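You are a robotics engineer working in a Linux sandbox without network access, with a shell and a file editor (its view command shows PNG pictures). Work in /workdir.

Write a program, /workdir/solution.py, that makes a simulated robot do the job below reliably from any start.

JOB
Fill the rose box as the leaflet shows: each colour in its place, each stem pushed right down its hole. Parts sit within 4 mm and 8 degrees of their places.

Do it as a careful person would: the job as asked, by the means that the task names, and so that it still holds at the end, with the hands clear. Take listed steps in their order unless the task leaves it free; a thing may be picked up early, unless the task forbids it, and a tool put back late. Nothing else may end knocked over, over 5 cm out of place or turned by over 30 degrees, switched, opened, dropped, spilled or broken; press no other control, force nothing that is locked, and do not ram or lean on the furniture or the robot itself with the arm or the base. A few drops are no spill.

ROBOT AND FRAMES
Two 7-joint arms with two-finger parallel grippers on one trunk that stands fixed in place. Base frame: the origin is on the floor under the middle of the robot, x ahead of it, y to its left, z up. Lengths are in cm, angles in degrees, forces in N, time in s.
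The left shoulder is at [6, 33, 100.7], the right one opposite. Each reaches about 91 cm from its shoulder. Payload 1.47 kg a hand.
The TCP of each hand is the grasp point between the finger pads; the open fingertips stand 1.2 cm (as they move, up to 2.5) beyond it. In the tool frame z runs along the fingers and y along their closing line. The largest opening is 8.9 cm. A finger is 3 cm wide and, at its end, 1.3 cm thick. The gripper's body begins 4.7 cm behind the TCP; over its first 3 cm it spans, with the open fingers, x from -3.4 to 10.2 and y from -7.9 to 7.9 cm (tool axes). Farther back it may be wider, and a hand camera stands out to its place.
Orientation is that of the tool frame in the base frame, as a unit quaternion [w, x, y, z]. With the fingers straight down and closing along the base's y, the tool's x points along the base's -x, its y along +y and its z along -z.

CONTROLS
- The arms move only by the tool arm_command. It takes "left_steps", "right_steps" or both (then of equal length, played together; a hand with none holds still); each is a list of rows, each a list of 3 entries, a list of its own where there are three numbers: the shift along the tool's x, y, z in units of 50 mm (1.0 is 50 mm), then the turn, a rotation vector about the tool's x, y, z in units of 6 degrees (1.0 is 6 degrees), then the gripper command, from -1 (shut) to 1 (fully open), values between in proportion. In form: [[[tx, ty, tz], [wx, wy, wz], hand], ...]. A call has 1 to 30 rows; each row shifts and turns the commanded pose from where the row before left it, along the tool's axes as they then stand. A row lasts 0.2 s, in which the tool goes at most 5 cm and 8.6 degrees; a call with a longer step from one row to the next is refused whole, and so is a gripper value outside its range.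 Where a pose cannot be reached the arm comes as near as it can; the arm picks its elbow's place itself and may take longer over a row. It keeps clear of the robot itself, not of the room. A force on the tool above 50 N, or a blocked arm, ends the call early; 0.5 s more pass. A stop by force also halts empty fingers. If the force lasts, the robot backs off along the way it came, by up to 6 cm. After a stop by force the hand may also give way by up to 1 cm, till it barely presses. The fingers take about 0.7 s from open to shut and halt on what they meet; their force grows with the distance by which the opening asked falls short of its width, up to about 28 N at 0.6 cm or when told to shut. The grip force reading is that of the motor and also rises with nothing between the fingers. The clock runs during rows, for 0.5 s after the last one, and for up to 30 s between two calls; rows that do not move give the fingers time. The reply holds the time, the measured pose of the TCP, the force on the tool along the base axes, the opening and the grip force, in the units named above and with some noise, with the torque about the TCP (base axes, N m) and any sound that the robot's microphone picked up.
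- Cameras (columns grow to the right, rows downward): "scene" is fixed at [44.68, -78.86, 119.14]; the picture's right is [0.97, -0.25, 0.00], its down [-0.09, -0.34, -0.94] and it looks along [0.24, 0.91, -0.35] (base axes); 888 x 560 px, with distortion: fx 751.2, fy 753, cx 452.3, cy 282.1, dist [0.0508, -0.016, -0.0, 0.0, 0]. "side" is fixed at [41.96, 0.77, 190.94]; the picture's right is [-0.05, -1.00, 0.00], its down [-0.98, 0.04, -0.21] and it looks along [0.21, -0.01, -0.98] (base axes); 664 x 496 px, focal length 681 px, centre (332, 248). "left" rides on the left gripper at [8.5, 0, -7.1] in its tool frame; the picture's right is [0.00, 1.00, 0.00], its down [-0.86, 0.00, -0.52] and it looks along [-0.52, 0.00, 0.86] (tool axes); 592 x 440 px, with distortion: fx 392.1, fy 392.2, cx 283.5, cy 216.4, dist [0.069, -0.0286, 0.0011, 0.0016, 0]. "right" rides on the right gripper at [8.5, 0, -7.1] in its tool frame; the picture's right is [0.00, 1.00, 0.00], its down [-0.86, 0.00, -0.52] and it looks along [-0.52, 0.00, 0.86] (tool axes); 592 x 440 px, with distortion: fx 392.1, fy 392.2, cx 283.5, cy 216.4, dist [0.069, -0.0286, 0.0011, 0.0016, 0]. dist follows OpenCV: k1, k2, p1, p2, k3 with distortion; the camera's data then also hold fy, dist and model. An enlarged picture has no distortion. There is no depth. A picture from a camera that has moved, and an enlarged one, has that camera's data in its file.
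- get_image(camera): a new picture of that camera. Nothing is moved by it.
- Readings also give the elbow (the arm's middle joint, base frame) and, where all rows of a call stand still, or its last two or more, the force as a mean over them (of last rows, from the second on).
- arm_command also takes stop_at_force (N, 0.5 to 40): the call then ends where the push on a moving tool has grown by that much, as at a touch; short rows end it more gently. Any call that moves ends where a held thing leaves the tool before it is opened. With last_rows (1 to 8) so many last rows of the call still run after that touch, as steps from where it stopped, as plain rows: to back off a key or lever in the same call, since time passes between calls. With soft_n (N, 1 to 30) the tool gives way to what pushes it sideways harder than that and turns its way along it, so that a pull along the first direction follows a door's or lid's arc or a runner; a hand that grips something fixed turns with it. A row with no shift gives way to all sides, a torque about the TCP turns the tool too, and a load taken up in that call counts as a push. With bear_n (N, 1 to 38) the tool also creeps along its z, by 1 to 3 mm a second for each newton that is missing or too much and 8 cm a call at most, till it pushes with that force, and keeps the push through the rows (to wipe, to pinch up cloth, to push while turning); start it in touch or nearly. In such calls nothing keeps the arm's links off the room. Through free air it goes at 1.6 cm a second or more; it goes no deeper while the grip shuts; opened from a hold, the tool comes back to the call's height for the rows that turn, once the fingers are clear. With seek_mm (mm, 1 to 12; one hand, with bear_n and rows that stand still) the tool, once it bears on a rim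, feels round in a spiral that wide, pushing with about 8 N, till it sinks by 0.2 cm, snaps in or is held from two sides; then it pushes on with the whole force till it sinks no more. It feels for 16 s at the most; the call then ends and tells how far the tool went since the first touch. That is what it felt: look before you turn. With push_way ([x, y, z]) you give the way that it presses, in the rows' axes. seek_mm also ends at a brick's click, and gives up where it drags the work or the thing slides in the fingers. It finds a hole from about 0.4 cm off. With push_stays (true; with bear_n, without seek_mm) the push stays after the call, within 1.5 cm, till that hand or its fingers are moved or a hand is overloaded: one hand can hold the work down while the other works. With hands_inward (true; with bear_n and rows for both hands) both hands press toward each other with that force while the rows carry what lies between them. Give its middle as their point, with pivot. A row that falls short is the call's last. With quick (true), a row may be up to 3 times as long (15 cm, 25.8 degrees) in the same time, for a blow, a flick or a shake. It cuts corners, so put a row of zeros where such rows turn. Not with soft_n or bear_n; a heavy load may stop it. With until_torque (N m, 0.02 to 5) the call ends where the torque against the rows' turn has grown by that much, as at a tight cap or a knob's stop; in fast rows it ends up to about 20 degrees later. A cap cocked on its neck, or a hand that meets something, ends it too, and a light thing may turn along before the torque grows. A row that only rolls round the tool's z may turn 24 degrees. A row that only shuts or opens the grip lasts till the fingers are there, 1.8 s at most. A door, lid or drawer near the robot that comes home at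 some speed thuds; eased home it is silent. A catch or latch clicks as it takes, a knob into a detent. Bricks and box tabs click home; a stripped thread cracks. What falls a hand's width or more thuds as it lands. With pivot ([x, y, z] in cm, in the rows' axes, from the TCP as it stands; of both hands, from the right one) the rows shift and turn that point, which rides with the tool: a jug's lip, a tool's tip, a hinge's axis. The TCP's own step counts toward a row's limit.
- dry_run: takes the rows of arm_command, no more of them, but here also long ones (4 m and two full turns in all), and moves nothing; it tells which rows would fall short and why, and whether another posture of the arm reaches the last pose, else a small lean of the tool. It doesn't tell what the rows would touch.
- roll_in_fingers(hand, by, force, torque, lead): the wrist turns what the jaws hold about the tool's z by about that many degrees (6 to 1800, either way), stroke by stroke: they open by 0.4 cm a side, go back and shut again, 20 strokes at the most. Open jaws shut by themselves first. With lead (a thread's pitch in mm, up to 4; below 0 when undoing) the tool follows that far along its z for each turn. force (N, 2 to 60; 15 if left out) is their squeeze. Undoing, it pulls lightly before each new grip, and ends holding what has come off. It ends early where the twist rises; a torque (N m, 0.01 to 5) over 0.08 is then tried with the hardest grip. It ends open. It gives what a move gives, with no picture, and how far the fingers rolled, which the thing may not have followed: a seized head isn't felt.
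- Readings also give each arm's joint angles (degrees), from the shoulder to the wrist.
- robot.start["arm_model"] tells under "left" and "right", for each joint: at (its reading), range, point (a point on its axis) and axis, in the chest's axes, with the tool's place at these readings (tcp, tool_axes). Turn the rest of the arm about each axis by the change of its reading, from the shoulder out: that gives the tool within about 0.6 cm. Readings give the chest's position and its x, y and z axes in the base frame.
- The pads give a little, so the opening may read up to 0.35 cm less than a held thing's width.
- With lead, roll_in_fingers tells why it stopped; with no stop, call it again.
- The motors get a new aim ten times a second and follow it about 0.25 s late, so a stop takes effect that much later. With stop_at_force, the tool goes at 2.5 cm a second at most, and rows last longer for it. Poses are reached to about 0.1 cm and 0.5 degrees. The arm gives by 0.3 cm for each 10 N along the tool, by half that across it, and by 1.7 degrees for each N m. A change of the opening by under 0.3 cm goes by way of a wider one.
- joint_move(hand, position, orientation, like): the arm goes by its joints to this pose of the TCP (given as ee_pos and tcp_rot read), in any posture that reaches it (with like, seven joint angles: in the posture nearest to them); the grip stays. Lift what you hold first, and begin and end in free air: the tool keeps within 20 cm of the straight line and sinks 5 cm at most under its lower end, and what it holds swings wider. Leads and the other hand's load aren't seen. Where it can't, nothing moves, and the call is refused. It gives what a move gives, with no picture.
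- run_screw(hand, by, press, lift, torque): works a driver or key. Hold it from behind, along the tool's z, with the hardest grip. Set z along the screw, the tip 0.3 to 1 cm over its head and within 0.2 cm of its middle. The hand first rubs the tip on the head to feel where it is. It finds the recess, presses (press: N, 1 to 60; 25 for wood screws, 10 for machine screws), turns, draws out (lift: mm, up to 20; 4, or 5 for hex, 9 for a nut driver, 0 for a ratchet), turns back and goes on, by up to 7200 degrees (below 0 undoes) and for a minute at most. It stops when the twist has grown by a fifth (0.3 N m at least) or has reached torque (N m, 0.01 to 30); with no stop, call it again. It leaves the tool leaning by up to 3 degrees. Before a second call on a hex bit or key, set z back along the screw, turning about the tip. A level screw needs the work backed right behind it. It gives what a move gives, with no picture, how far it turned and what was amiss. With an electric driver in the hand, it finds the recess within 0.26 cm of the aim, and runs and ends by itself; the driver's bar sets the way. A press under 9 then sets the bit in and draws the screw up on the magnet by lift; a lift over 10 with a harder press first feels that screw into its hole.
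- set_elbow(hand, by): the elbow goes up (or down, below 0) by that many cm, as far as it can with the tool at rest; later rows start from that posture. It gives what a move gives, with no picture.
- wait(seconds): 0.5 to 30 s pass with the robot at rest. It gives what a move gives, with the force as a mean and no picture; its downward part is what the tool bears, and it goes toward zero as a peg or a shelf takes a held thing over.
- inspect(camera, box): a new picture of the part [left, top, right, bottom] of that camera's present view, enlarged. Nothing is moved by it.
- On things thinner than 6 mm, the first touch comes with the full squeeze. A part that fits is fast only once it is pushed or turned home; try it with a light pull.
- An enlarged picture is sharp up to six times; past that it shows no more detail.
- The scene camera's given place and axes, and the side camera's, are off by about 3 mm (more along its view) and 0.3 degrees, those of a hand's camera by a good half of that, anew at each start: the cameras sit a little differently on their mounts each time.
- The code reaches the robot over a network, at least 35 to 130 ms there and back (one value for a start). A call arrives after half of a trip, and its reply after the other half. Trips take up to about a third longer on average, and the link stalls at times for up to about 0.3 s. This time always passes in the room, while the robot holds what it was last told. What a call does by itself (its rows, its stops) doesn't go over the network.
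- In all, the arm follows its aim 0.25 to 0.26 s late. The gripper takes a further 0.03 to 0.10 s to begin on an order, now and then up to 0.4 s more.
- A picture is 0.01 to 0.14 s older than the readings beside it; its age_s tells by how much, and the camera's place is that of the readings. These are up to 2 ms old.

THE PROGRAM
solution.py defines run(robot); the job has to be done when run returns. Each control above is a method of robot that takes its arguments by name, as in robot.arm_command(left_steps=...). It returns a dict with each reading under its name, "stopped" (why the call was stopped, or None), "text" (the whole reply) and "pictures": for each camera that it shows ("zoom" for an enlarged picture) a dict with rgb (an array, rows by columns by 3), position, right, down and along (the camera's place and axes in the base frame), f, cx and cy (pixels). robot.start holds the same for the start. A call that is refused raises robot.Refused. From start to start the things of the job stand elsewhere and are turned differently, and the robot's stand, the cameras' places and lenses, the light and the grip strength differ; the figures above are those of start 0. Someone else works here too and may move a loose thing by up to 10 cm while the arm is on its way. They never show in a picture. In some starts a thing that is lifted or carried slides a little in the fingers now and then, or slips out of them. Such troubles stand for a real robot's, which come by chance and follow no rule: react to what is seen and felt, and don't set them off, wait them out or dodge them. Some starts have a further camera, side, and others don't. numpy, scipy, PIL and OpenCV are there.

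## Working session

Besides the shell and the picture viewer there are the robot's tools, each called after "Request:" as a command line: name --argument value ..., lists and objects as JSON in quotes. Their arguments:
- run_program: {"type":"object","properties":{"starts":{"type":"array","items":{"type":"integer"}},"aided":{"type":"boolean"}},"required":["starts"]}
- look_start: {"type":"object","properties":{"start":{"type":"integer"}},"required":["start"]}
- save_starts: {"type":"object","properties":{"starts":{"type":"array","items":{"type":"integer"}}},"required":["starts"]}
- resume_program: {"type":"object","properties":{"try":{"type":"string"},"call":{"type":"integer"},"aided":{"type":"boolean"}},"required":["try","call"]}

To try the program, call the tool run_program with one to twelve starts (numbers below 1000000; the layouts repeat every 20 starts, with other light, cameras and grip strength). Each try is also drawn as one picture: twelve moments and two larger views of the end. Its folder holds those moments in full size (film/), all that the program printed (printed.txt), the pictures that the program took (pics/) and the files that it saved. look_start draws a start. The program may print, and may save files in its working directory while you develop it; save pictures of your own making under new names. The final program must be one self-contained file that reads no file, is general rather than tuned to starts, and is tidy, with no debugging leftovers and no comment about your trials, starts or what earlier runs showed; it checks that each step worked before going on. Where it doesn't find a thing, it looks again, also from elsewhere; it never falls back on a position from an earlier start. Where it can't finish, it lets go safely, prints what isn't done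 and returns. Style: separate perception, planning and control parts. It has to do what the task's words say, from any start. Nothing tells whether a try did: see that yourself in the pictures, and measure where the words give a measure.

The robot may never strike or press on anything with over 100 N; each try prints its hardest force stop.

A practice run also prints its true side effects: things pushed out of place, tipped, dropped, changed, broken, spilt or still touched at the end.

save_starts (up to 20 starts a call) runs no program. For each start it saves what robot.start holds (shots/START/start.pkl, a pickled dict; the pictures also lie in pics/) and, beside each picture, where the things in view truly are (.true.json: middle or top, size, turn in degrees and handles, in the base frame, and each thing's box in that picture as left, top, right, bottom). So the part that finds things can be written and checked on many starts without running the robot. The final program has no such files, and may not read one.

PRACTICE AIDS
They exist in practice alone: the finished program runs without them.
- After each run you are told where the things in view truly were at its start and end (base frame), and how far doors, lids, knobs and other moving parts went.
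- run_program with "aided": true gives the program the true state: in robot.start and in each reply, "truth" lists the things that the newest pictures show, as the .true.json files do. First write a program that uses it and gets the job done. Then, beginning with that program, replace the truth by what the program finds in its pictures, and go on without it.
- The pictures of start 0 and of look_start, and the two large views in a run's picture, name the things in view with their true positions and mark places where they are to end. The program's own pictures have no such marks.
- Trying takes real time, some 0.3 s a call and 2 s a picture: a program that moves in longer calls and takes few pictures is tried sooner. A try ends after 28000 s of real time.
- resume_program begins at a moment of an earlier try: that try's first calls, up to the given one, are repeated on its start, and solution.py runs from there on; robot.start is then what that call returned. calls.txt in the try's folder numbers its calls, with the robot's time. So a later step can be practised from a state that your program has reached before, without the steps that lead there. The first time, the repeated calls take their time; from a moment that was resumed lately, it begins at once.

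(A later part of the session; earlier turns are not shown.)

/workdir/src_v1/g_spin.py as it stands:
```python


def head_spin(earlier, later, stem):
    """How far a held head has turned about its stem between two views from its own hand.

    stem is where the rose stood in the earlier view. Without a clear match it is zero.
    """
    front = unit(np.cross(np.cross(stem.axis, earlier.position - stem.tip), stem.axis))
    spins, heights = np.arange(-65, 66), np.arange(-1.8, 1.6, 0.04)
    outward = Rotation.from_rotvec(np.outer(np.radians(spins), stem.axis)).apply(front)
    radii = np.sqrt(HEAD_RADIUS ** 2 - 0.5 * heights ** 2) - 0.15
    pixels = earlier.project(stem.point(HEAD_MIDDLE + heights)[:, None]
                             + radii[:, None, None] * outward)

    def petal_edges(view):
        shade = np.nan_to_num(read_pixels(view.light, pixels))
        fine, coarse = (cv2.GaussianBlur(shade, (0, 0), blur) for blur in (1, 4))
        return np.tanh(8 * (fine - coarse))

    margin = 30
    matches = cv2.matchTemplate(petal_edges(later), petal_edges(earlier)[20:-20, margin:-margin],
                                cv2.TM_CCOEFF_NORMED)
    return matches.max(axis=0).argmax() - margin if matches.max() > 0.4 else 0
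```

View /tmp/a.png

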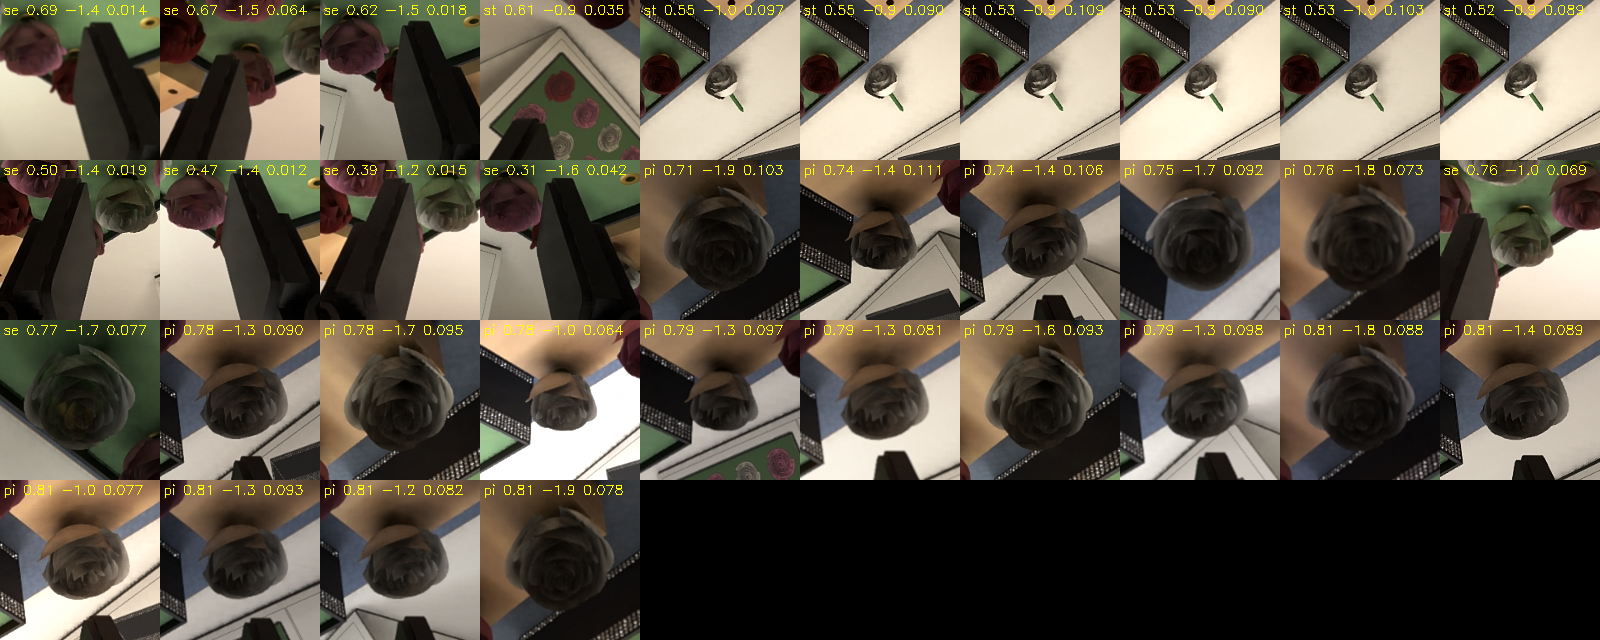

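```bash
cd /workdir && ls && cat build.sh && wc -l src/*.py && cat src/a_head.py src/b_view.py src/c_box.py
```

```text
ba.py
build.sh
cal.pkl
cands.pkl
col.py
data.py
dd.py
dev.py
ed.py
explore1.py
explore2.py
explore3.py
explore4.py
geo.py
heads.pkl
lib.py
mont.py
pics
proto.py
runs
shots
solution.py
src
src_v1
st.pkl
stands.pkl
start0
stats.py
summ.py
t1.py
t10.py
t11.py
t12.py
t13.py
t14.py
t15.py
t16.py
t17.py
t18.py
t19.py
t2.py
t20.py
t21.py
t22.py
t3.py
t4.py
t5.py
t6.py
t7.py
t8.py
t9.py
x1.py
x2.py
x3.py
#!/bin/bash
# build.sh [extra files...] : concatenates src/*.py (+ extras) into solution.py
cd /workdir; cat src/*.py "$@" > solution.py; python3 -m pyflakes solution.py 2>/dev/null; python3 -c "import solution"; wc -l solution.py
  154 src/a_head.py
  110 src/b_view.py
  130 src/c_box.py
   89 src/d_heads.py
   47 src/e_leaflet.py
   60 src/f_stem.py
   23 src/g_spin.py
   67 src/g_tfallen.py
  213 src/h_plan.py
  131 src/i_arm.py
  423 src/j_job.py
 1447 total
"""Fill the rose box as its leaflet shows.

Each hand takes the roses from the stand on its own side. While one hand holds a rose over
its hole, the camera of the other looks on from the side, so that the stem is measured in two
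views just before it goes in. Lengths are in cm and in the base frame, angles in degrees.
"""
from collections import Counter
from copy import copy
from dataclasses import dataclass, field
from functools import cached_property
from itertools import product

import cv2
import numpy as np
from scipy.optimize import least_squares
from scipy.spatial.transform import Rotation

# --------------------------------------------------------------------------------------------
# Dimensions of the kit
# --------------------------------------------------------------------------------------------

ROWS, COLUMNS = 2, 4            # holes are numbered as the leaflet reads: far row first
PITCH = 6.4
BOX_HALF = np.array([7.0, 13.4])
FOAM_HALF = BOX_HALF - 0.3
RIM_HEIGHT = 0.8                # heights are measured from the foam's top
STAND_HEIGHT = -0.8
STAND_TIP_HEIGHT = -5.8
BOARD_HEIGHT = -6.2
TABLE_HEIGHT = -7.0

ROSE_LENGTH = 9.0
STEM_LENGTH = 5.0
STEM_RADIUS = 0.25
HEAD_RADIUS = 2.25
HEAD_MIDDLE = 7.5               # from the stem's tip

UP = np.array([0.0, 0.0, 1.0])
SIDES = {"left": 1, "right": -1}


# --------------------------------------------------------------------------------------------
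# Geometry
# --------------------------------------------------------------------------------------------

def unit(vector):
    vector = np.asarray(vector, float)
    return vector / np.linalg.norm(vector, axis=-1, keepdims=True)


def heading(degrees):
    return np.array([np.cos(np.radians(degrees)), np.sin(np.radians(degrees)), 0.0])


def turn(axis, degrees):
    return Rotation.from_rotvec(unit(axis) * np.radians(degrees)).as_matrix()


def turn_between(start, end):
    """The shortest rotation that takes one direction to another."""
    return Rotation.align_vectors([end], [start])[0].as_matrix()


def angle_between(a, b):
    return np.degrees(np.arccos(np.clip(unit(a) @ unit(b), -1, 1)))


def level_distance(a, b):
    return np.linalg.norm((np.asarray(a) - b)[..., :2], axis=-1)


def at_height(point, z):
    return np.array([point[0], point[1], z])


def ramp(value, zero, one):
    return np.clip((value - zero) / (one - zero), 0, 1)


def circle(count):
    angles = np.arange(count) * 2 * np.pi / count
    return np.stack([np.cos(angles), np.sin(angles)], axis=-1)


def level_grid(middle, half, step):
    """Level points round a middle, as an array indexed by x and y."""
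    offsets = np.arange(-round(half / step), round(half / step) + 1) * step
    return middle + np.stack(np.meshgrid(offsets, offsets, [0.0], indexing="ij"), -1)[:, :, 0]


@dataclass
class Pose:
    position: np.ndarray
    rotation: np.ndarray

    def raised(self, height):
        return Pose(self.position + height * UP, self.rotation)

    def at_height(self, z):
        return Pose(at_height(self.position, z), self.rotation)

    def backed(self, distance):
        return Pose(self.position - distance * self.rotation[:, 2], self.rotation)

    def to_room(self, stem):
        return Stem(self.rotation @ stem.tip + self.position, self.rotation @ stem.axis)

    def to_tool(self, stem):
        return Stem((stem.tip - self.position) @ self.rotation, stem.axis @ self.rotation)


@dataclass
class Box:
    middle: np.ndarray          # of the foam's top
    yaw: float

    @property
    def foam_z(self):
        return self.middle[2]

    @property
    def holes(self):
        steps = [((ROWS - 1) / 2 - row, (COLUMNS - 1) / 2 - column, 0)
                 for row, column in product(range(ROWS), range(COLUMNS))]
        return self.middle + PITCH * np.array(steps) @ turn(UP, self.yaw).T

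    @property
    def seats(self):
        """The middles of the heads once their stems are home."""
        return self.holes + (HEAD_MIDDLE - STEM_LENGTH) * UP

    def local(self, points):
        return (points - self.middle) @ turn(UP, self.yaw)

    def covers(self, points, half=BOX_HALF):
        return (np.abs(self.local(points)[..., :2]) <= half).all(axis=-1)


@dataclass
class Head:
    middle: np.ndarray
    colour: str
    score: float = 1.0


@dataclass
class Stem:
    tip: np.ndarray
    axis: np.ndarray            # from the tip to the head

    def point(self, length):
        return self.tip + np.multiply.outer(length, self.axis)


# --------------------------------------------------------------------------------------------
# Perception: pictures
# --------------------------------------------------------------------------------------------

class View:
    """A picture with its camera model and colour maps that do not depend on the light.

    mount is the camera's own offset (cm) and rotation (radians) from its stated place.
    """

    def __init__(self, picture, mount=np.zeros(6), white=None):
        self.picture = picture
        self.rgb = np.asarray(picture["rgb"])
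        stated = Rotation.from_matrix([picture["right"], picture["down"], picture["along"]])
        self.position = picture["position"] + mount[:3] @ stated.as_matrix()
        self.axes = (Rotation.from_rotvec(mount[3:]) * stated).as_matrix()
        self.focal = np.array([picture["f"], picture.get("fy", picture["f"])], float)
        self.centre = np.array([picture["cx"], picture["cy"]], float) - 0.5
        self.distortion = np.array(picture.get("dist", np.zeros(5)), float)
        self._white = white

    def project(self, points):
        local = (np.asarray(points) - self.position) @ self.axes.T
        depth = np.where(local[..., 2] > 1, local[..., 2], np.nan)
        x, y = local[..., 0] / depth, local[..., 1] / depth
        k1, k2, p1, p2, k3 = self.distortion
        r2 = np.minimum(x * x + y * y, 1.5)
        gain = 1 + r2 * (k1 + r2 * (k2 + r2 * k3))
        bent = np.stack([x * gain + 2 * p1 * x * y + p2 * (r2 + 2 * x * x),
                         y * gain + 2 * p2 * x * y + p1 * (r2 + 2 * y * y)], axis=-1)
        return bent * self.focal + self.centre

    def rays(self, pixels):
        flat = (np.reshape(pixels, (-1, 1, 2)) - self.centre) / self.focal
        straight = cv2.undistortPoints(flat, np.eye(3), self.distortion)[:, 0]
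        return unit(np.c_[straight, np.ones(len(straight))] @ self.axes)

    def on_level(self, pixels, z):
        if not len(pixels):
            return np.zeros((0, 3))
        rays = self.rays(pixels)
        return self.position + rays * (z - self.position[2]) / rays[:, 2:]

    def across(self, points):
        """Two directions square to the line of sight at each point."""
        sight = unit(points - self.position)
        right = unit(np.cross(self.axes[1], sight))
        return right, np.cross(sight, right)

    def sample(self, image, points):
        """The image's values at points of the room; NaN outside the picture."""
        return read_pixels(image, self.project(points))

    @cached_property
    def white(self):
        """The colour of the bright, neutral things in view, unless it was given."""
        if self._white is not None:
            return self._white
        colours = cv2.blur(self.rgb, (4, 4))[::4, ::4].reshape(-1, 3) + 1.0
        tint = np.log(colours[:, 0] * colours[:, 2] / colours[:, 1] ** 2)
        plain = colours[(colours.min(1) > 0.6 * colours.max(1)) & (np.abs(tint) < 0.15)]
        if len(plain) < 100:
            return np.full(3, colours.mean())
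        bright = plain[plain.sum(1) > 0.7 * np.percentile(plain.sum(1), 90)]
        unclipped = bright[bright.max(1) < 252]
        return np.median(unclipped if len(unclipped) > 50 else bright, axis=0)

    @cached_property
    def balanced(self):
        smooth = cv2.GaussianBlur(self.rgb.astype(np.float32), (0, 0), 0.8)
        return ((smooth + 1.5) / self.white).astype(np.float32)

    @cached_property
    def tones(self):
        return tones_of(self.balanced)

    @cached_property
    def light(self):
        return np.ascontiguousarray(self.tones[..., 2])

    @cached_property
    def leaf(self):
        """How much each pixel has the deep green of a stem, from 0 to 1."""
        return ramp(self.tones[..., 0], -0.4, -1.2).astype(np.float32)

    @cached_property
    def foam(self):
        magenta, warmth, light = np.moveaxis(self.tones, -1, 0)
        return ((magenta < -0.33) & (np.abs(warmth) < 0.3) & (light > -1.8)).astype(np.float32)


def tones_of(balanced):
    """Magenta against green, red against blue, and lightness, each as a logarithm."""
    red, green, blue = np.moveaxis(np.log(balanced), -1, 0)
    return np.stack([red + blue - 2 * green, red - blue, np.max([red, green, blue], axis=0)], -1)


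def read_pixels(image, pixels):
    flat = np.nan_to_num(np.reshape(pixels, (1, -1, 2)), nan=-9).astype(np.float32)
    parts = [cv2.remap(image, flat[:, start:start + 30000], None, cv2.INTER_LINEAR,
                       borderMode=cv2.BORDER_CONSTANT, borderValue=[np.nan] * 4)
             for start in range(0, flat.shape[1], 30000)]
    return np.concatenate(parts, axis=1).reshape(np.shape(pixels)[:-1] + image.shape[2:])


def seen_mean(values, axis=-1):
    """The mean of the values that are not NaN; zero where there is none."""
    return np.nansum(values, axis) / np.maximum(np.isfinite(values).sum(axis), 1)


# --------------------------------------------------------------------------------------------
# Perception: the box and the cameras' mounts
# --------------------------------------------------------------------------------------------

def find_holes(view):
    """The pixels of the empty holes: dark spots in a brass ring on the foam."""
    size = int(view.focal[0] * 0.09) | 1
    depth = cv2.morphologyEx(view.light, cv2.MORPH_BLACKHAT, np.ones((size, size), np.uint8))
    count, labels, stats, _ = cv2.connectedComponentsWithStats((depth > 0.7).astype(np.uint8))
    holes = []
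    for label in range(1, count):
        left, top, width, height, area = stats[label]
        if area < 4 or max(width, height) > size:
            continue
        spot = np.argwhere(labels[top:top + height, left:left + width] == label)[:, ::-1]
        spot += (left, top)
        weights = depth[spot[:, 1], spot[:, 0]] - 0.7
        middle = np.average(spot, axis=0, weights=np.minimum(weights, 0.5))
        spread, directions = np.linalg.eigh(np.cov(spot.T, bias=True) + np.eye(2) / 12)
        if area < 0.85 * 4 * np.pi * np.sqrt(spread.prod()):
            continue
        outline = (circle(24) * 2 * np.sqrt(spread)) @ directions.T
        magenta, warmth, shine = read_pixels(view.tones, middle + 1.9 * outline).T
        around = read_pixels(view.foam, middle + 4.2 * outline)
        yellow = (warmth > 0.25) & (magenta < 0.1) & (shine > -1.2)
        if np.mean(yellow | (shine > 0.1)) > 0.7 and yellow.mean() > 0.2 and seen_mean(around) > 0.5:
            holes.append(middle)
    return np.reshape(holes, (-1, 2))


def foam_height(view):
    """The height at which the holes in view lie one pitch apart."""
    points = view.on_level(find_holes(view), view.position[2] - 1)
    if len(points) < 5:
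        return None
    gaps = np.sort(np.linalg.norm(points[:, None] - points, axis=-1), axis=1)[:, 1]
    return view.position[2] - PITCH / np.median(gaps)


def match_holes(view, box, within):
    """The numbers of the box's holes that are seen near their places, and their pixels."""
    pixels = find_holes(view)
    gaps = level_distance(view.on_level(pixels, box.foam_z)[:, None], box.holes)
    close = gaps.min(axis=1) < within
    return gaps.argmin(axis=1)[close], pixels[close]


def fit_box(view, box, within=1.2):
    """The box shifted and turned on to the holes in view, or None if it isn't there."""
    numbers, pixels = match_holes(view, box, within)
    if not len(numbers) or len(numbers) < len(find_holes(view)) - 1:
        return None
    seen = view.on_level(pixels, box.foam_z)
    trust = (15 / np.linalg.norm(seen - view.position, axis=1, keepdims=True)) ** 2

    def shifted(change):
        return Box(box.middle + [*change[:2], 0], box.yaw + change[2])

    def misfit(change):
        return np.r_[((shifted(change).holes[numbers] - seen) * trust).ravel(), 0.02 * change[2]]

    fitted = shifted(least_squares(misfit, np.zeros(3)).x)
    if level_distance(fitted.holes[numbers], seen).max() > 0.5:
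        return None
    points, foam = foam_round(view, seen[0])
    beyond = foam & ~fitted.covers(points, BOX_HALF + 0.5)
    return fitted if beyond.sum() < 0.03 * foam.sum() else None


def anchored(view, box, number):
    """The view shifted so that it shows a hole exactly in its place; None if it isn't seen."""
    numbers, pixels = match_holes(view, box, 0.8)
    if number not in numbers:
        return None
    shifted = copy(view)
    seen = view.on_level(pixels[numbers == number], box.foam_z)[0]
    shifted.position = view.position + box.holes[number] - seen
    return shifted


def foam_round(view, hole, step=0.25):
    """A level grid round a hole, and which of its points show the foam that the hole is in."""
    points = level_grid(hole, 2 * BOX_HALF[1], step)
    green = (view.sample(view.foam, points) > 0.5).astype(np.uint8)
    _, labels = cv2.connectedComponents(cv2.morphologyEx(green, cv2.MORPH_OPEN, np.ones((7, 7))))
    beside = labels[(level_distance(points, hole) < 2.5) & (labels > 0)]
    return points, labels == (np.bincount(beside).argmax() if len(beside) else -1)


def find_box(view, z):
    """The box, wherever it stands in a view of most of it that shows an empty hole."""
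    seen = view.on_level(find_holes(view), z)
    if not len(seen):
        return None
    hole = seen[level_distance(seen, view.position).argmin()]
    points, foam = foam_round(view, hole)
    foam_points = points[foam][::3]
    if len(foam_points) < 100:
        return None
    candidates = []
    for yaw in np.arange(-90, 90, 1.0):
        for offset in Box(np.zeros(3), yaw).holes:
            box = Box(hole - offset, yaw)
            hits = np.mean(level_distance(seen[:, None], box.holes).min(axis=1) < 0.6)
            candidates.append((box.covers(foam_points, FOAM_HALF).mean() + 0.2 * hits, box))
    candidates.sort(key=lambda candidate: -candidate[0])
    best_score, best = candidates[0]
    rival = next(score for score, box in candidates if level_distance(box.middle, best.middle) > 3)
    return fit_box(view, best) if best_score - rival > 0.03 else None


def calibrate(views, box):
    """The box and each hand camera's mount that explain the holes in all views together.

    views is a list of (hand, view), taken with the cameras at their stated places.
    """
    sightings = [(hand, view.picture, *match_holes(view, box, 1.2)) for hand, view in views]
    scales = np.tile([0.17] * 3 + [0.003] * 3, len(SIDES))

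    def unpack(values):
        return Box(values[:3], values[3]), dict(zip(SIDES, (values[4:] * scales).reshape(-1, 6)))

    def misfit(values):
        trial, mounts = unpack(values)
        errors = [View(picture, mounts[hand]).project(trial.holes[numbers]) - pixels
                  for hand, picture, numbers, pixels in sightings]
        return np.r_[np.concatenate(errors).ravel() / 0.3, values[4:]]

    fit = least_squares(misfit, np.r_[box.middle, box.yaw, 0 * scales], loss="soft_l1")
    return unpack(fit.x)
```

```bash
cd /workdir && cat src/d_heads.py src/e_leaflet.py src/f_stem.py
```

```text
# --------------------------------------------------------------------------------------------
# Perception: the roses' heads
# --------------------------------------------------------------------------------------------

DISC = np.concatenate([radius * circle(round(7 * radius + 2)) for radius in (0.4, 0.9, 1.4, 1.8)])
OUTER_PETALS = np.concatenate([radius * circle(16) for radius in (0.8, 1.3, 1.6, 1.9)])


def round_points(view, middles, offsets):
    """Points at offsets from each middle, as the camera sees a ball there."""
    right, down = view.across(middles)
    return (middles[..., None, :] + offsets[:, :1] * right[..., None, :]
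            + offsets[:, 1:] * down[..., None, :])


def petal_map(view):
    """How much each pixel looks like a petal of any colour, from 0 to 1."""
    magenta, warmth, light = np.moveaxis(view.tones, -1, 0)
    coloured = ramp(magenta, 0.15, 0.4) * ramp(warmth, 0.0, 0.2)
    pale = (ramp(light, -0.4, -0.7) * ramp(light, -2.45, -2.05) * ramp(magenta, -0.75, -0.5)
            * ramp(warmth, -0.12, 0.0) * ramp(warmth, 0.65, 0.5))
    return np.maximum(coloured, pale).astype(np.float32)


def head_scores(view, petals, middles):
    """How well a head fits at each middle: petals within its outline, something else beyond."""
    filled = np.nan_to_num(view.sample(petals, round_points(view, middles, OUTER_PETALS))).mean(-1)
    scores = np.zeros(filled.shape)
    likely = filled > 0.5
    if likely.any():
        inner, outer = (view.sample(view.tones,
                                    round_points(view, middles[likely], radius * circle(36)))
                        for radius in (HEAD_RADIUS - 0.45, HEAD_RADIUS + 0.25))
        change = np.linalg.norm((inner - outer) * [2.5, 2, 1], axis=-1)
        scores[likely] = filled[likely] * np.nan_to_num(ramp(change, 0.2, 0.6), nan=0.5).mean(-1)
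    return scores


def centre_head(view, petals, middle):
    """The middle moved, on its level, to the centre of the head's outline."""
    radii = np.arange(HEAD_RADIUS - 0.7, HEAD_RADIUS + 0.6, 0.04)
    spokes = circle(60)
    for _ in range(2):
        points = round_points(view, middle, (spokes[:, None] * radii[:, None]).reshape(-1, 2))
        points = points.reshape(len(spokes), len(radii), 3)
        tones, petal = view.sample(view.tones, points), view.sample(petals, points)
        steps = np.linalg.norm((tones[:, 4:] - tones[:, :-4]) * [1.5, 2, 1], axis=-1)
        steps = np.nan_to_num(steps * (0.3 + np.maximum(petal[:, :-4] - petal[:, 4:], 0)))
        edges = radii[2:-2][steps.argmax(axis=1)]
        clear = np.minimum(steps.max(axis=1) / 0.5, 1)

        def misfit(values):
            return clear * (edges - spokes @ values[:2] - values[2])

        fit = least_squares(lambda values: np.r_[misfit(values), values[2] - HEAD_RADIUS + 0.1],
                            [0, 0, HEAD_RADIUS], loss="cauchy", f_scale=0.15)
        centre = round_points(view, middle, fit.x[None, :2])
        middle = view.on_level(view.project(centre), middle[2])[0]
    return middle


def colour_at(view, middle):
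    colours = view.sample(view.balanced, round_points(view, middle, 0.9 * DISC))
    magenta, warmth, _ = tones_of(seen_mean(colours, axis=0) + 1e-6)
    return "white" if magenta < 0.18 else "red" if warmth > 0.93 else "pink"


def find_heads(view, around, reach, least=0.68):
    """The heads on the level of a point and within reach of it, the clearest first."""
    petals = petal_map(view)
    middles = level_grid(around, reach, 0.3).reshape(-1, 3)
    scores = head_scores(view, petals, middles)
    heads = []
    while scores.max() > least:
        middle = centre_head(view, petals, middles[scores.argmax()])
        heads.append(Head(middle, colour_at(view, middle), scores.max()))
        scores[level_distance(middles, middles[scores.argmax()]) < 1.8 * HEAD_RADIUS] = 0
    return heads


def seated_head(view, box, number):
    """The head of the rose that is down in a hole; None if the hole shows no such rose."""
    seat = box.seats[number]
    heads = find_heads(view, seat, 0.3, least=0.5)
    if heads and level_distance(heads[0].middle, seat) < 0.6:
        return Head(seat, heads[0].colour)
    return None


# --------------------------------------------------------------------------------------------
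# Perception: the leaflet
# --------------------------------------------------------------------------------------------

def green_panels(view):
    """The corners of each green quadrangle: upper left, upper right, lower right, lower left."""
    green = (view.tones[..., 0] < -0.3).astype(np.uint8)
    for contour in cv2.findContours(green, cv2.RETR_EXTERNAL, cv2.CHAIN_APPROX_SIMPLE)[0]:
        hull = cv2.convexHull(contour)
        corners = cv2.approxPolyDP(hull, 0.03 * cv2.arcLength(hull, True), True)[:, 0]
        if len(corners) == 4 and cv2.contourArea(hull) > 1500:
            rays = view.rays(corners)
            by_bearing = np.argsort(-np.arctan2(rays[:, 1], rays[:, 0]))
            left, right = (pair[np.argsort(-rays[pair, 2])] for pair in by_bearing.reshape(2, 2))
            yield corners[[left[0], right[0], right[1], left[1]]]


def read_panel(view, corners):
    """The colours of the roses if this panel shows the filled box from above, else None."""
    outline = FOAM_HALF * [[1, 1], [1, -1], [-1, -1], [-1, 1]]
    warp = cv2.getPerspectiveTransform(np.float32(outline), np.float32(corners))

    def colours_at(points):
        return read_pixels(view.balanced, cv2.perspectiveTransform(points[None], warp)[0])

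    paper = np.nanpercentile(colours_at(np.concatenate(
        [np.linspace(a, b, 20) for a, b in zip(outline * 1.2, np.roll(outline * 1.2, 1, 0))])),
        70, axis=0)
    pattern = []
    for hole in Box(np.zeros(3), 0).holes[:, :2]:
        drawn = colours_at(hole + 0.9 * DISC) / paper
        between = colours_at(hole + 0.55 * PITCH * circle(8)[1::2]) / paper
        if not (np.mean(tones_of(drawn)[:, 0] > -0.25) > 0.85
                and np.mean(tones_of(between)[:, 0] < -0.25) > 0.7):
            return None
        magenta, warmth, _ = tones_of(drawn.mean(axis=0))
        reddish = warmth - magenta / 3 > 0.21
        pattern.append("red" if reddish else "pink" if magenta > 0.18 else "white")
    return pattern


def read_leaflet(view):
    """The colour that belongs in each hole, or None if the plan isn't wholly in view."""
    patterns = (read_panel(view, corners) for corners in green_panels(view))
    return next((pattern for pattern in patterns if pattern), None)


# --------------------------------------------------------------------------------------------
# Perception: a stem in the hand
# --------------------------------------------------------------------------------------------

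def trace_stem(view, guess, step=0.05):
    """The stem near a guess as it appears in one view, at the guess's distance; or None."""
    side = unit(np.cross(guess.axis, guess.point(STEM_LENGTH / 2) - view.position))
    lengths, offsets = np.arange(-3, STEM_LENGTH + 2, step), np.arange(-3, 3, step)
    run = round(0.65 * STEM_LENGTH / step)
    beside = round(1.8 * STEM_RADIUS / step)

    def strip(slope):
        across = offsets + slope * (lengths[:, None] - STEM_LENGTH / 2)
        points = guess.point(lengths)[:, None] + across[..., None] * side
        green = np.nan_to_num(view.sample(view.leaf, points))
        level = cv2.blur(green, (5, 3))
        ridge = level - np.maximum(np.roll(level, beside, 1), np.roll(level, -beside, 1))
        return points, green, np.clip(ridge, 0, 0.5)

    def strength(slope):
        return cv2.blur(strip(slope)[2], (1, run), borderType=cv2.BORDER_CONSTANT)

    slope = max(np.arange(-0.6, 0.61, 0.04), key=lambda slope: strength(slope).max())
    points, green, ridge = strip(slope)
    strengths = strength(slope)[:, beside:-beside]
    if strengths.max() < 0.22:
        return None
    row, column = np.add(np.unravel_index(strengths.argmax(), strengths.shape), (0, beside))
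    on_stem = np.minimum(ridge[:, column] - 0.1, 4 * (green[:, column] - 0.5))
    first = row - np.cumsum(on_stem[row::-1]).argmax()
    last = row + np.cumsum(on_stem[row:]).argmax()
    rows = np.arange(first + round(0.5 / step), last)
    rows = rows[on_stem[rows] > 0]
    if len(rows) * step < 1:
        return None
    edges = np.gradient(green, axis=1)[rows, column - beside:column + beside + 1]
    rising, falling = (np.maximum(sign * edges, 1e-6) ** 2 for sign in (1, -1))
    places = np.arange(-beside, beside + 1) * step
    middles = (rising @ places / rising.sum(axis=1) + falling @ places / falling.sum(axis=1)) / 2
    line = least_squares(lambda line: np.polyval(line, rows - row) - middles, [0, 0],
                         loss="cauchy", f_scale=0.02, x_scale=[0.01, 1]).x
    tip, top = (points[end, column] + np.polyval(line, end - row) * side for end in (first, last))
    return Stem(tip - 0.15 * unit(top - tip), unit(top - tip))


def measure_stem(near_view, side_view, guess):
    """The stem where the planes in which two cameras see it meet; None if either misses it."""
    traces = [trace_stem(view, guess) for view in (near_view, side_view)]
    if not all(traces):
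        return None
    normals = [unit(np.cross(trace.axis, trace.tip - view.position))
               for trace, view in zip(traces, (near_view, side_view))]
    axis, sight = np.cross(*normals), traces[0].tip - near_view.position
    if min(abs(axis @ guess.axis), abs(unit(sight) @ normals[1])) < 0.15:
        return None
    distance = (side_view.position - near_view.position) @ normals[1] / (sight @ normals[1])
    stem = Stem(near_view.position + distance * sight, unit(axis * (axis @ guess.axis)))
    return stem if np.linalg.norm(stem.tip - guess.tip) < 5 else None
```

```bash
cd /workdir && cat src/g_spin.py src/g_tfallen.py src/h_plan.py
```

```text
def head_spin(earlier, stem, later):
    """How far a held head has turned about its stem between two views from its own hand.

    stem is where the rose stood in the earlier view. Without a clear match it is zero.
    """
    front = unit(np.cross(np.cross(stem.axis, earlier.position - stem.tip), stem.axis))
    spins, heights = np.arange(-65, 66), np.arange(-1.8, 1.6, 0.04)
    outward = Rotation.from_rotvec(np.outer(np.radians(spins), stem.axis)).apply(front)
    radii = np.sqrt(HEAD_RADIUS ** 2 - 0.5 * heights ** 2) - 0.15
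    pixels = earlier.project(stem.point(HEAD_MIDDLE + heights)[:, None]
                             + radii[:, None, None] * outward)

    def petal_edges(view):
        shade = np.nan_to_num(read_pixels(view.light, pixels))
        fine, coarse = (cv2.GaussianBlur(shade, (0, 0), blur) for blur in (1, 4))
        return np.tanh(8 * (fine - coarse))

    margin = 30
    matches = cv2.matchTemplate(petal_edges(later), petal_edges(earlier)[20:-20, margin:-margin],
                                cv2.TM_CCOEFF_NORMED)
    return matches.max(axis=0).argmax() - margin if matches.max() > 0.4 else 0


# --------------------------------------------------------------------------------------------
# Perception: a rose that has fallen
# --------------------------------------------------------------------------------------------

def stem_cloud(views, low, high, random):
    """Points between two heights that are green, and narrowly so, in two views or more."""
    narrow = [cv2.morphologyEx(view.leaf * (view.light > -3), cv2.MORPH_TOPHAT, np.ones((31, 31)))
              for view in views]
    cloud = [np.zeros((0, 3))]
    for view, green in zip(views, narrow):
        solid = cv2.morphologyEx((green > 0.4).astype(np.uint8), cv2.MORPH_OPEN, np.ones((3, 3)))
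        pixels = random.permutation(np.argwhere(solid)[:, ::-1])[:1500]
        points = np.concatenate([view.on_level(pixels, z) for z in np.arange(low, high, 0.25)])
        if len(points):
            votes = sum(other.sample(image, points) > 0.4 for other, image in zip(views, narrow))
            cloud.append(points[votes >= 2])
    return np.concatenate(cloud)


def rose_scores(view, stems, colour):
    """How well a view shows a rose along each of many stems; zero where it is out of sight."""
    heads = stems.point(HEAD_MIDDLE)
    sides = unit(np.cross(stems.axis, heads - view.position))

    def green(lengths, offset=0.0):
        points = stems.point(np.array(lengths)) + offset * sides
        sight = unit(points - view.position)
        hidden = ((np.linalg.norm(np.cross(heads - points, sight), axis=-1) < 0.85 * HEAD_RADIUS)
                  & (np.sum((heads - points) * sight, axis=-1) < 0))
        return np.where(hidden, np.nan, view.sample(view.leaf, points))

    lengths = np.linspace(0.4, STEM_LENGTH - 0.4, 12)
    inside = (green(lengths, -0.12) + green(lengths, 0.12)) / 2
    ridge = inside - np.fmax(green(lengths, -0.5), green(lengths, 0.5))
    stem = np.nan_to_num(np.clip(ridge, 0, 0.6) / 0.6, nan=0.2).mean(axis=0)
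    calyx = np.nan_to_num(np.minimum(*(green([STEM_LENGTH + 0.3, STEM_LENGTH + 0.6], offset)
                                       for offset in (-0.45, 0.45))), nan=0.4).mean(axis=0)
    past_tip = seen_mean(green([-0.3, -0.7]), axis=0)
    magenta = view.sample(view.tones, round_points(view, heads, 0.8 * DISC[::3]))[..., 0]
    petals = np.abs(magenta + 0.1) < 0.35 if colour == "white" else magenta > 0.15
    return stem * (0.4 + 0.3 * calyx + 0.3 * petals.mean(axis=-1) - 0.15 * past_tip)


def find_fallen(views, colour, box, least):
    """The stem of a rose that lies loose in sight of several views, or None."""
    random = np.random.default_rng(0)
    cloud = stem_cloud(views, box.foam_z + TABLE_HEIGHT, box.foam_z + ROSE_LENGTH + 2, random)
    if len(cloud) < 20:
        return None
    first, second = cloud[random.integers(len(cloud), size=(2, 400000))]
    spans = np.linalg.norm(second - first, axis=1)
    pairs = np.flatnonzero((1.5 < spans) & (spans < STEM_LENGTH))[:15000]
    if not len(pairs):
        return None
    axes = unit(second[pairs] - first[pairs])
    slack = random.uniform(0, STEM_LENGTH + 1 - spans[pairs])
    stems = Stem(first[pairs] - slack[:, None] * axes, axes)
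    for spread in (0.4, 0.3, 0.2, 0.12, 0.08, 0.04, 0):
        scores = np.mean([rose_scores(view, stems, colour) for view in views], axis=0)
        best = np.repeat(np.argsort(-scores)[:30], 40)
        tips, tops = (stems.point(length)[best] + random.normal(0, spread / 2, (len(best), 3))
                      for length in (0, STEM_LENGTH))
        axes = unit(tops - tips)
        stems = Stem(tips + axes * random.normal(0, spread, (len(best), 1)), axes)
    return Stem(stems.tip[0], stems.axis[0]) if scores.max() > least else None


# --------------------------------------------------------------------------------------------
# Planning: where to look and how to carry
# --------------------------------------------------------------------------------------------

FILLING_ORDER = (1, 0, 2, 3, 6, 7, 5, 4)    # the far row first, as in the leaflet
HAND_YAW = 47                   # the fingers close diagonally, between the neighbouring heads
HAND_LEAN = 15
GRIP_LENGTH = 9.2               # from the stem's tip to the TCP
VIEW_LIFT = 9.0                 # of the TCP over its grip, to look at a head
SAFE_HEIGHT = 19.0              # of the TCP, to move and turn freely
CARRY_HEIGHT = 6.0              # of a held stem's tip, to pass over heads
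HOVER_HEIGHT = 2.0
APPROACH_OPENING, RELEASE_OPENING, PINCH_OPENING, WIDEST = 6.0, 5.6, 2.4, 8.9


@dataclass
class Scene:
    """What is known about the things on the table."""

    box: Box
    first_box: Box              # as it stood between the stands at the start
    pattern: tuple = ()
    stock: list = field(default_factory=list)       # the heads of the roses that stand ready
    stand_holes: list = field(default_factory=list)
    covered: list = field(default_factory=list)     # holes that show neither ring nor rose
    open_holes: list = field(default_factory=lambda: list(FILLING_ORDER))

    def side_of(self, point):
        return 1 if point[1] > self.box.middle[1] else -1

    @property
    def heads(self):
        seated = np.delete(self.box.seats, self.open_holes, axis=0)
        return [*seated, *(head.middle for head in self.stock)]

    def carry_height(self, start, goal):
        """How high a held stem's tip travels: low, unless a head is or may be in the way."""
        path = np.linspace(start, goal, 50)
        clear = all(level_distance(path, head).min() > HEAD_RADIUS + 1 for head in self.heads)
        all_known = len(self.stock) + 1 >= len(self.open_holes)
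        return HOVER_HEIGHT if clear and all_known else CARRY_HEIGHT

    def clearance(self, points, floor):
        """The least height of points over a floor and over the box, stands and heads on it."""
        z = self.box.foam_z
        heights = np.full(len(points), floor)
        for hole in self.stand_holes:
            heights[level_distance(points, hole) < 3.8] = z + STAND_HEIGHT
        heights[self.box.covers(points, BOX_HALF + 0.3)] = z + RIM_HEIGHT
        heights[self.box.covers(points, FOAM_HALF - 0.3)] = z
        for head in self.heads:
            under = level_distance(points, head) < HEAD_RADIUS + 0.3
            heights[under] = head[2] + ROSE_LENGTH - HEAD_MIDDLE
        return np.min(points[:, 2] - heights)


def pointing(yaw, lean):
    """The fingers down, then leaning toward a heading; the camera follows behind them."""
    return turn(UP, yaw) @ turn([0, 1, 0], -lean) @ np.diag([-1.0, 1.0, -1.0])


def side_pose(side, origin, x, y, z, yaw=HAND_YAW, lean=HAND_LEAN):
    """A pose given for the left hand, mirrored for the right one."""
    return Pose(origin + np.array([x, side * y, z], float), pointing(-side * yaw, lean))


def rest_pose(side):
    return side_pose(side, 0, 50, 30, 103)


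def box_search_poses(side):
    return [side_pose(side, 0, *place) for place in
            [(60, 10, 102), (62, 8, 110, HAND_YAW, 10), (52, 10, 106), (66, 4, 106), (60, 20, 108)]]


def calibration_poses(side, box):
    return [side_pose(side, box.middle, *place) for place in
            [(-3.5, 8, 19, 90, 0), (-7.5, 10, 21), (-1.5, 18, 19, 35, 30)]]


def leaflet_poses(side, box):
    return [side_pose(side, box.middle, *place) for place in
            [(-3, 20, 22, 35, 35), (-8, 14, 22, 35, 40), (-3, 26, 22, 50, 40)]]


def stand_poses(side, box):
    return [side_pose(side, box.middle, *place, lean=5) for place in
            [(-5.5, 26, 21), (-5.5, 28, 28), (-13, 32, 24), (1, 32, 24), (-10, 20, 24)]]


def half_box_pose(side, box):
    return side_pose(side, box.middle, -1, 7.5, 16, lean=5)


def watch_pose(side, box, number, attempt=0):
    """From here a hand's camera looks at a hole that the other hand works on."""
    aside = max(7, side * (box.holes[number] - box.middle)[1] + 10.2)
    return side_pose(side, box.middle, -13.4 - attempt, aside, 13.5 + attempt, lean=35)


def working_rotation(side, yaw):
    """The hand's orientation at a thing turned by yaw, as far as the wrist follows it."""
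    return pointing(-side * np.clip(HAND_YAW - side * yaw, 36, 100), HAND_LEAN)


def grip_pose(side, middle, yaw):
    return Pose(middle + (GRIP_LENGTH - HEAD_MIDDLE) * UP, working_rotation(side, yaw))


def upright_pose(held, rotation, tip):
    """The pose nearest to an orientation in which the held stem stands upright on a point."""
    rotation = turn_between(rotation @ held.axis, UP) @ rotation
    return Pose(tip - rotation @ held.tip, rotation)


def waiting_pose(side, held, box, aside, height=SAFE_HEIGHT - GRIP_LENGTH):
    """Holds a rose upright over the table, some way aside from the box's middle."""
    tip = side_pose(side, box.middle, 0, aside, height)
    return upright_pose(held, tip.rotation, tip.position)


# --------------------------------------------------------------------------------------------
# Planning: fetching back a fallen rose
# --------------------------------------------------------------------------------------------

SHOULDER = np.array([6.0, 33.0, 100.7])
ARM_LENGTH, WRIST_OFFSET, TOOL_LENGTH = 64.9, 7.6, 24.7
READY_JOINTS = [10, 0, -10, 90, 0, 70]
PINCH_LENGTH = 2.1              # from the stem's tip to where the fingers pinch it
TAKER_LEAN = 28                 # of the fingers against the stem, as they take a head over


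def from_shoulder(side, pose):
    """The way from the shoulder to the wrist's last joint, in the tool's axes."""
    return (pose.backed(TOOL_LENGTH).position - SHOULDER * [1, side, 1]) @ pose.rotation


def spare_reach(side, pose):
    x, y, z = from_shoulder(side, pose)
    return ARM_LENGTH - np.hypot(np.hypot(x, y) - WRIST_OFFSET, z)


def posture(side, pose):
    """Joint angles near to those that give a pose with the elbow up."""
    x, y, _ = from_shoulder(side, pose)
    return [*READY_JOINTS, float(np.clip(side * np.degrees(np.arctan2(y, x)), -165, 165))]


def search_spots(place):
    """Spots that cover the table as far as the arms reach, the nearest to a place first."""
    spots = [np.array([x, side * y, place[2]]) for side in SIDES.values() for x, y in
             [(46, 10), (46, 32), (46, 54), (66, 10), (66, 32), (66, 54), (82, 14), (82, 38)]]
    return sorted(spots, key=lambda spot: level_distance(spot, place))


def spot_poses(side, spot, box):
    """Three poses that show a spot from far enough apart to judge its depth."""
    return [side_pose(side, at_height(spot, box.foam_z), *place)
            for place in [(-1.5, 1.5, 15), (-10, 2, 15), (-2, 10, 15)]]


def hand_outline(opening):
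    """Points on the fingers and, with a margin, on the body and wrist; in the tool's frame."""
    fingers = [(x, side * (opening / 2 + thickness * share), z)
               for z, thickness in [(2.4, 1.3), (0, 1.8), (-2, 3.5)]
               for x, side, share in product((-1.5, 0, 1.5), (-1, 1), (0, 0.5, 1))]
    body = product(np.linspace(-3.4, 10.2, 8), np.linspace(-7.9, 7.9, 9), (-3.9, -8))
    wrist = [(*point, z) for point in 6 * circle(16) for z in (-12, -17, -22)]
    return np.array([*fingers, *body, *wrist])


def fallen_grips(stem):
    """Poses and openings to grip a loose rose by its head or to pinch its stem."""
    for lean, yaw in [(0, 0), *product(range(8, 57, 8), range(0, 360, 20))]:
        fingers = pointing(yaw, lean)[:, 2]
        angle = angle_between(fingers, stem.axis)
        if 35 < angle < 128:
            position, opening = stem.point(PINCH_LENGTH) - 1.7 * fingers, PINCH_OPENING
        elif 147 < angle < 168:
            position, opening = stem.point(HEAD_MIDDLE) - 1.3 * fingers, APPROACH_OPENING
        else:
            continue
        # The camera goes toward the tip, unless the fingers lean well away from the head.
        for camera_side in (1, -1) if angle < 80 else (1,):
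            closing = camera_side * unit(np.cross(stem.axis, fingers))
            yield Pose(position, np.c_[np.cross(closing, fingers), closing, fingers]), opening


def plan_fallen_grips(stem, scene):
    """The sides, poses and openings of the grips that are free and in reach, the best first."""
    z = scene.box.foam_z
    floor = np.clip(stem.point(HEAD_MIDDLE)[2] - HEAD_RADIUS, z + TABLE_HEIGHT, z + BOARD_HEIGHT)
    ranked = []
    for (grip, opening), side in product(fallen_grips(stem), SIDES.values()):
        outline = hand_outline(opening) @ grip.rotation.T
        room = min(scene.clearance(outline + grip.backed(way).position, floor) for way in (0, 2, 4))
        reach = min(spare_reach(side, pose) for pose in (grip, grip.at_height(z + SAFE_HEIGHT)))
        if room > -0.2 and reach > 0.5:
            merit = (min(room, 0.7) + min(reach, 6) / 10 - grip.rotation[2, 2]
                     + 0.3 * (opening == APPROACH_OPENING) - (abs(posture(side, grip)[6]) > 160) / 2)
            ranked.append((merit, side, grip, opening))
    return [choice[1:] for choice in sorted(ranked, key=lambda choice: -choice[0])]


def handover_poses(side, held, box):
    """The hands lean toward each other: one holds a rose by its stem, one takes its head."""
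    lean = (180 - angle_between(held.axis, [0, 0, 1]) + TAKER_LEAN) / 2
    head = box.middle + [-3, -2.5 * side, SAFE_HEIGHT + 4]
    camera_side = -np.sign(held.axis[0])
    giving, taking = pointing(-90 * side * camera_side, lean * camera_side), pointing(90 * side, lean)
    return Pose(head - giving @ held.point(HEAD_MIDDLE), giving), Pose(head, taking).backed(0.9)
```

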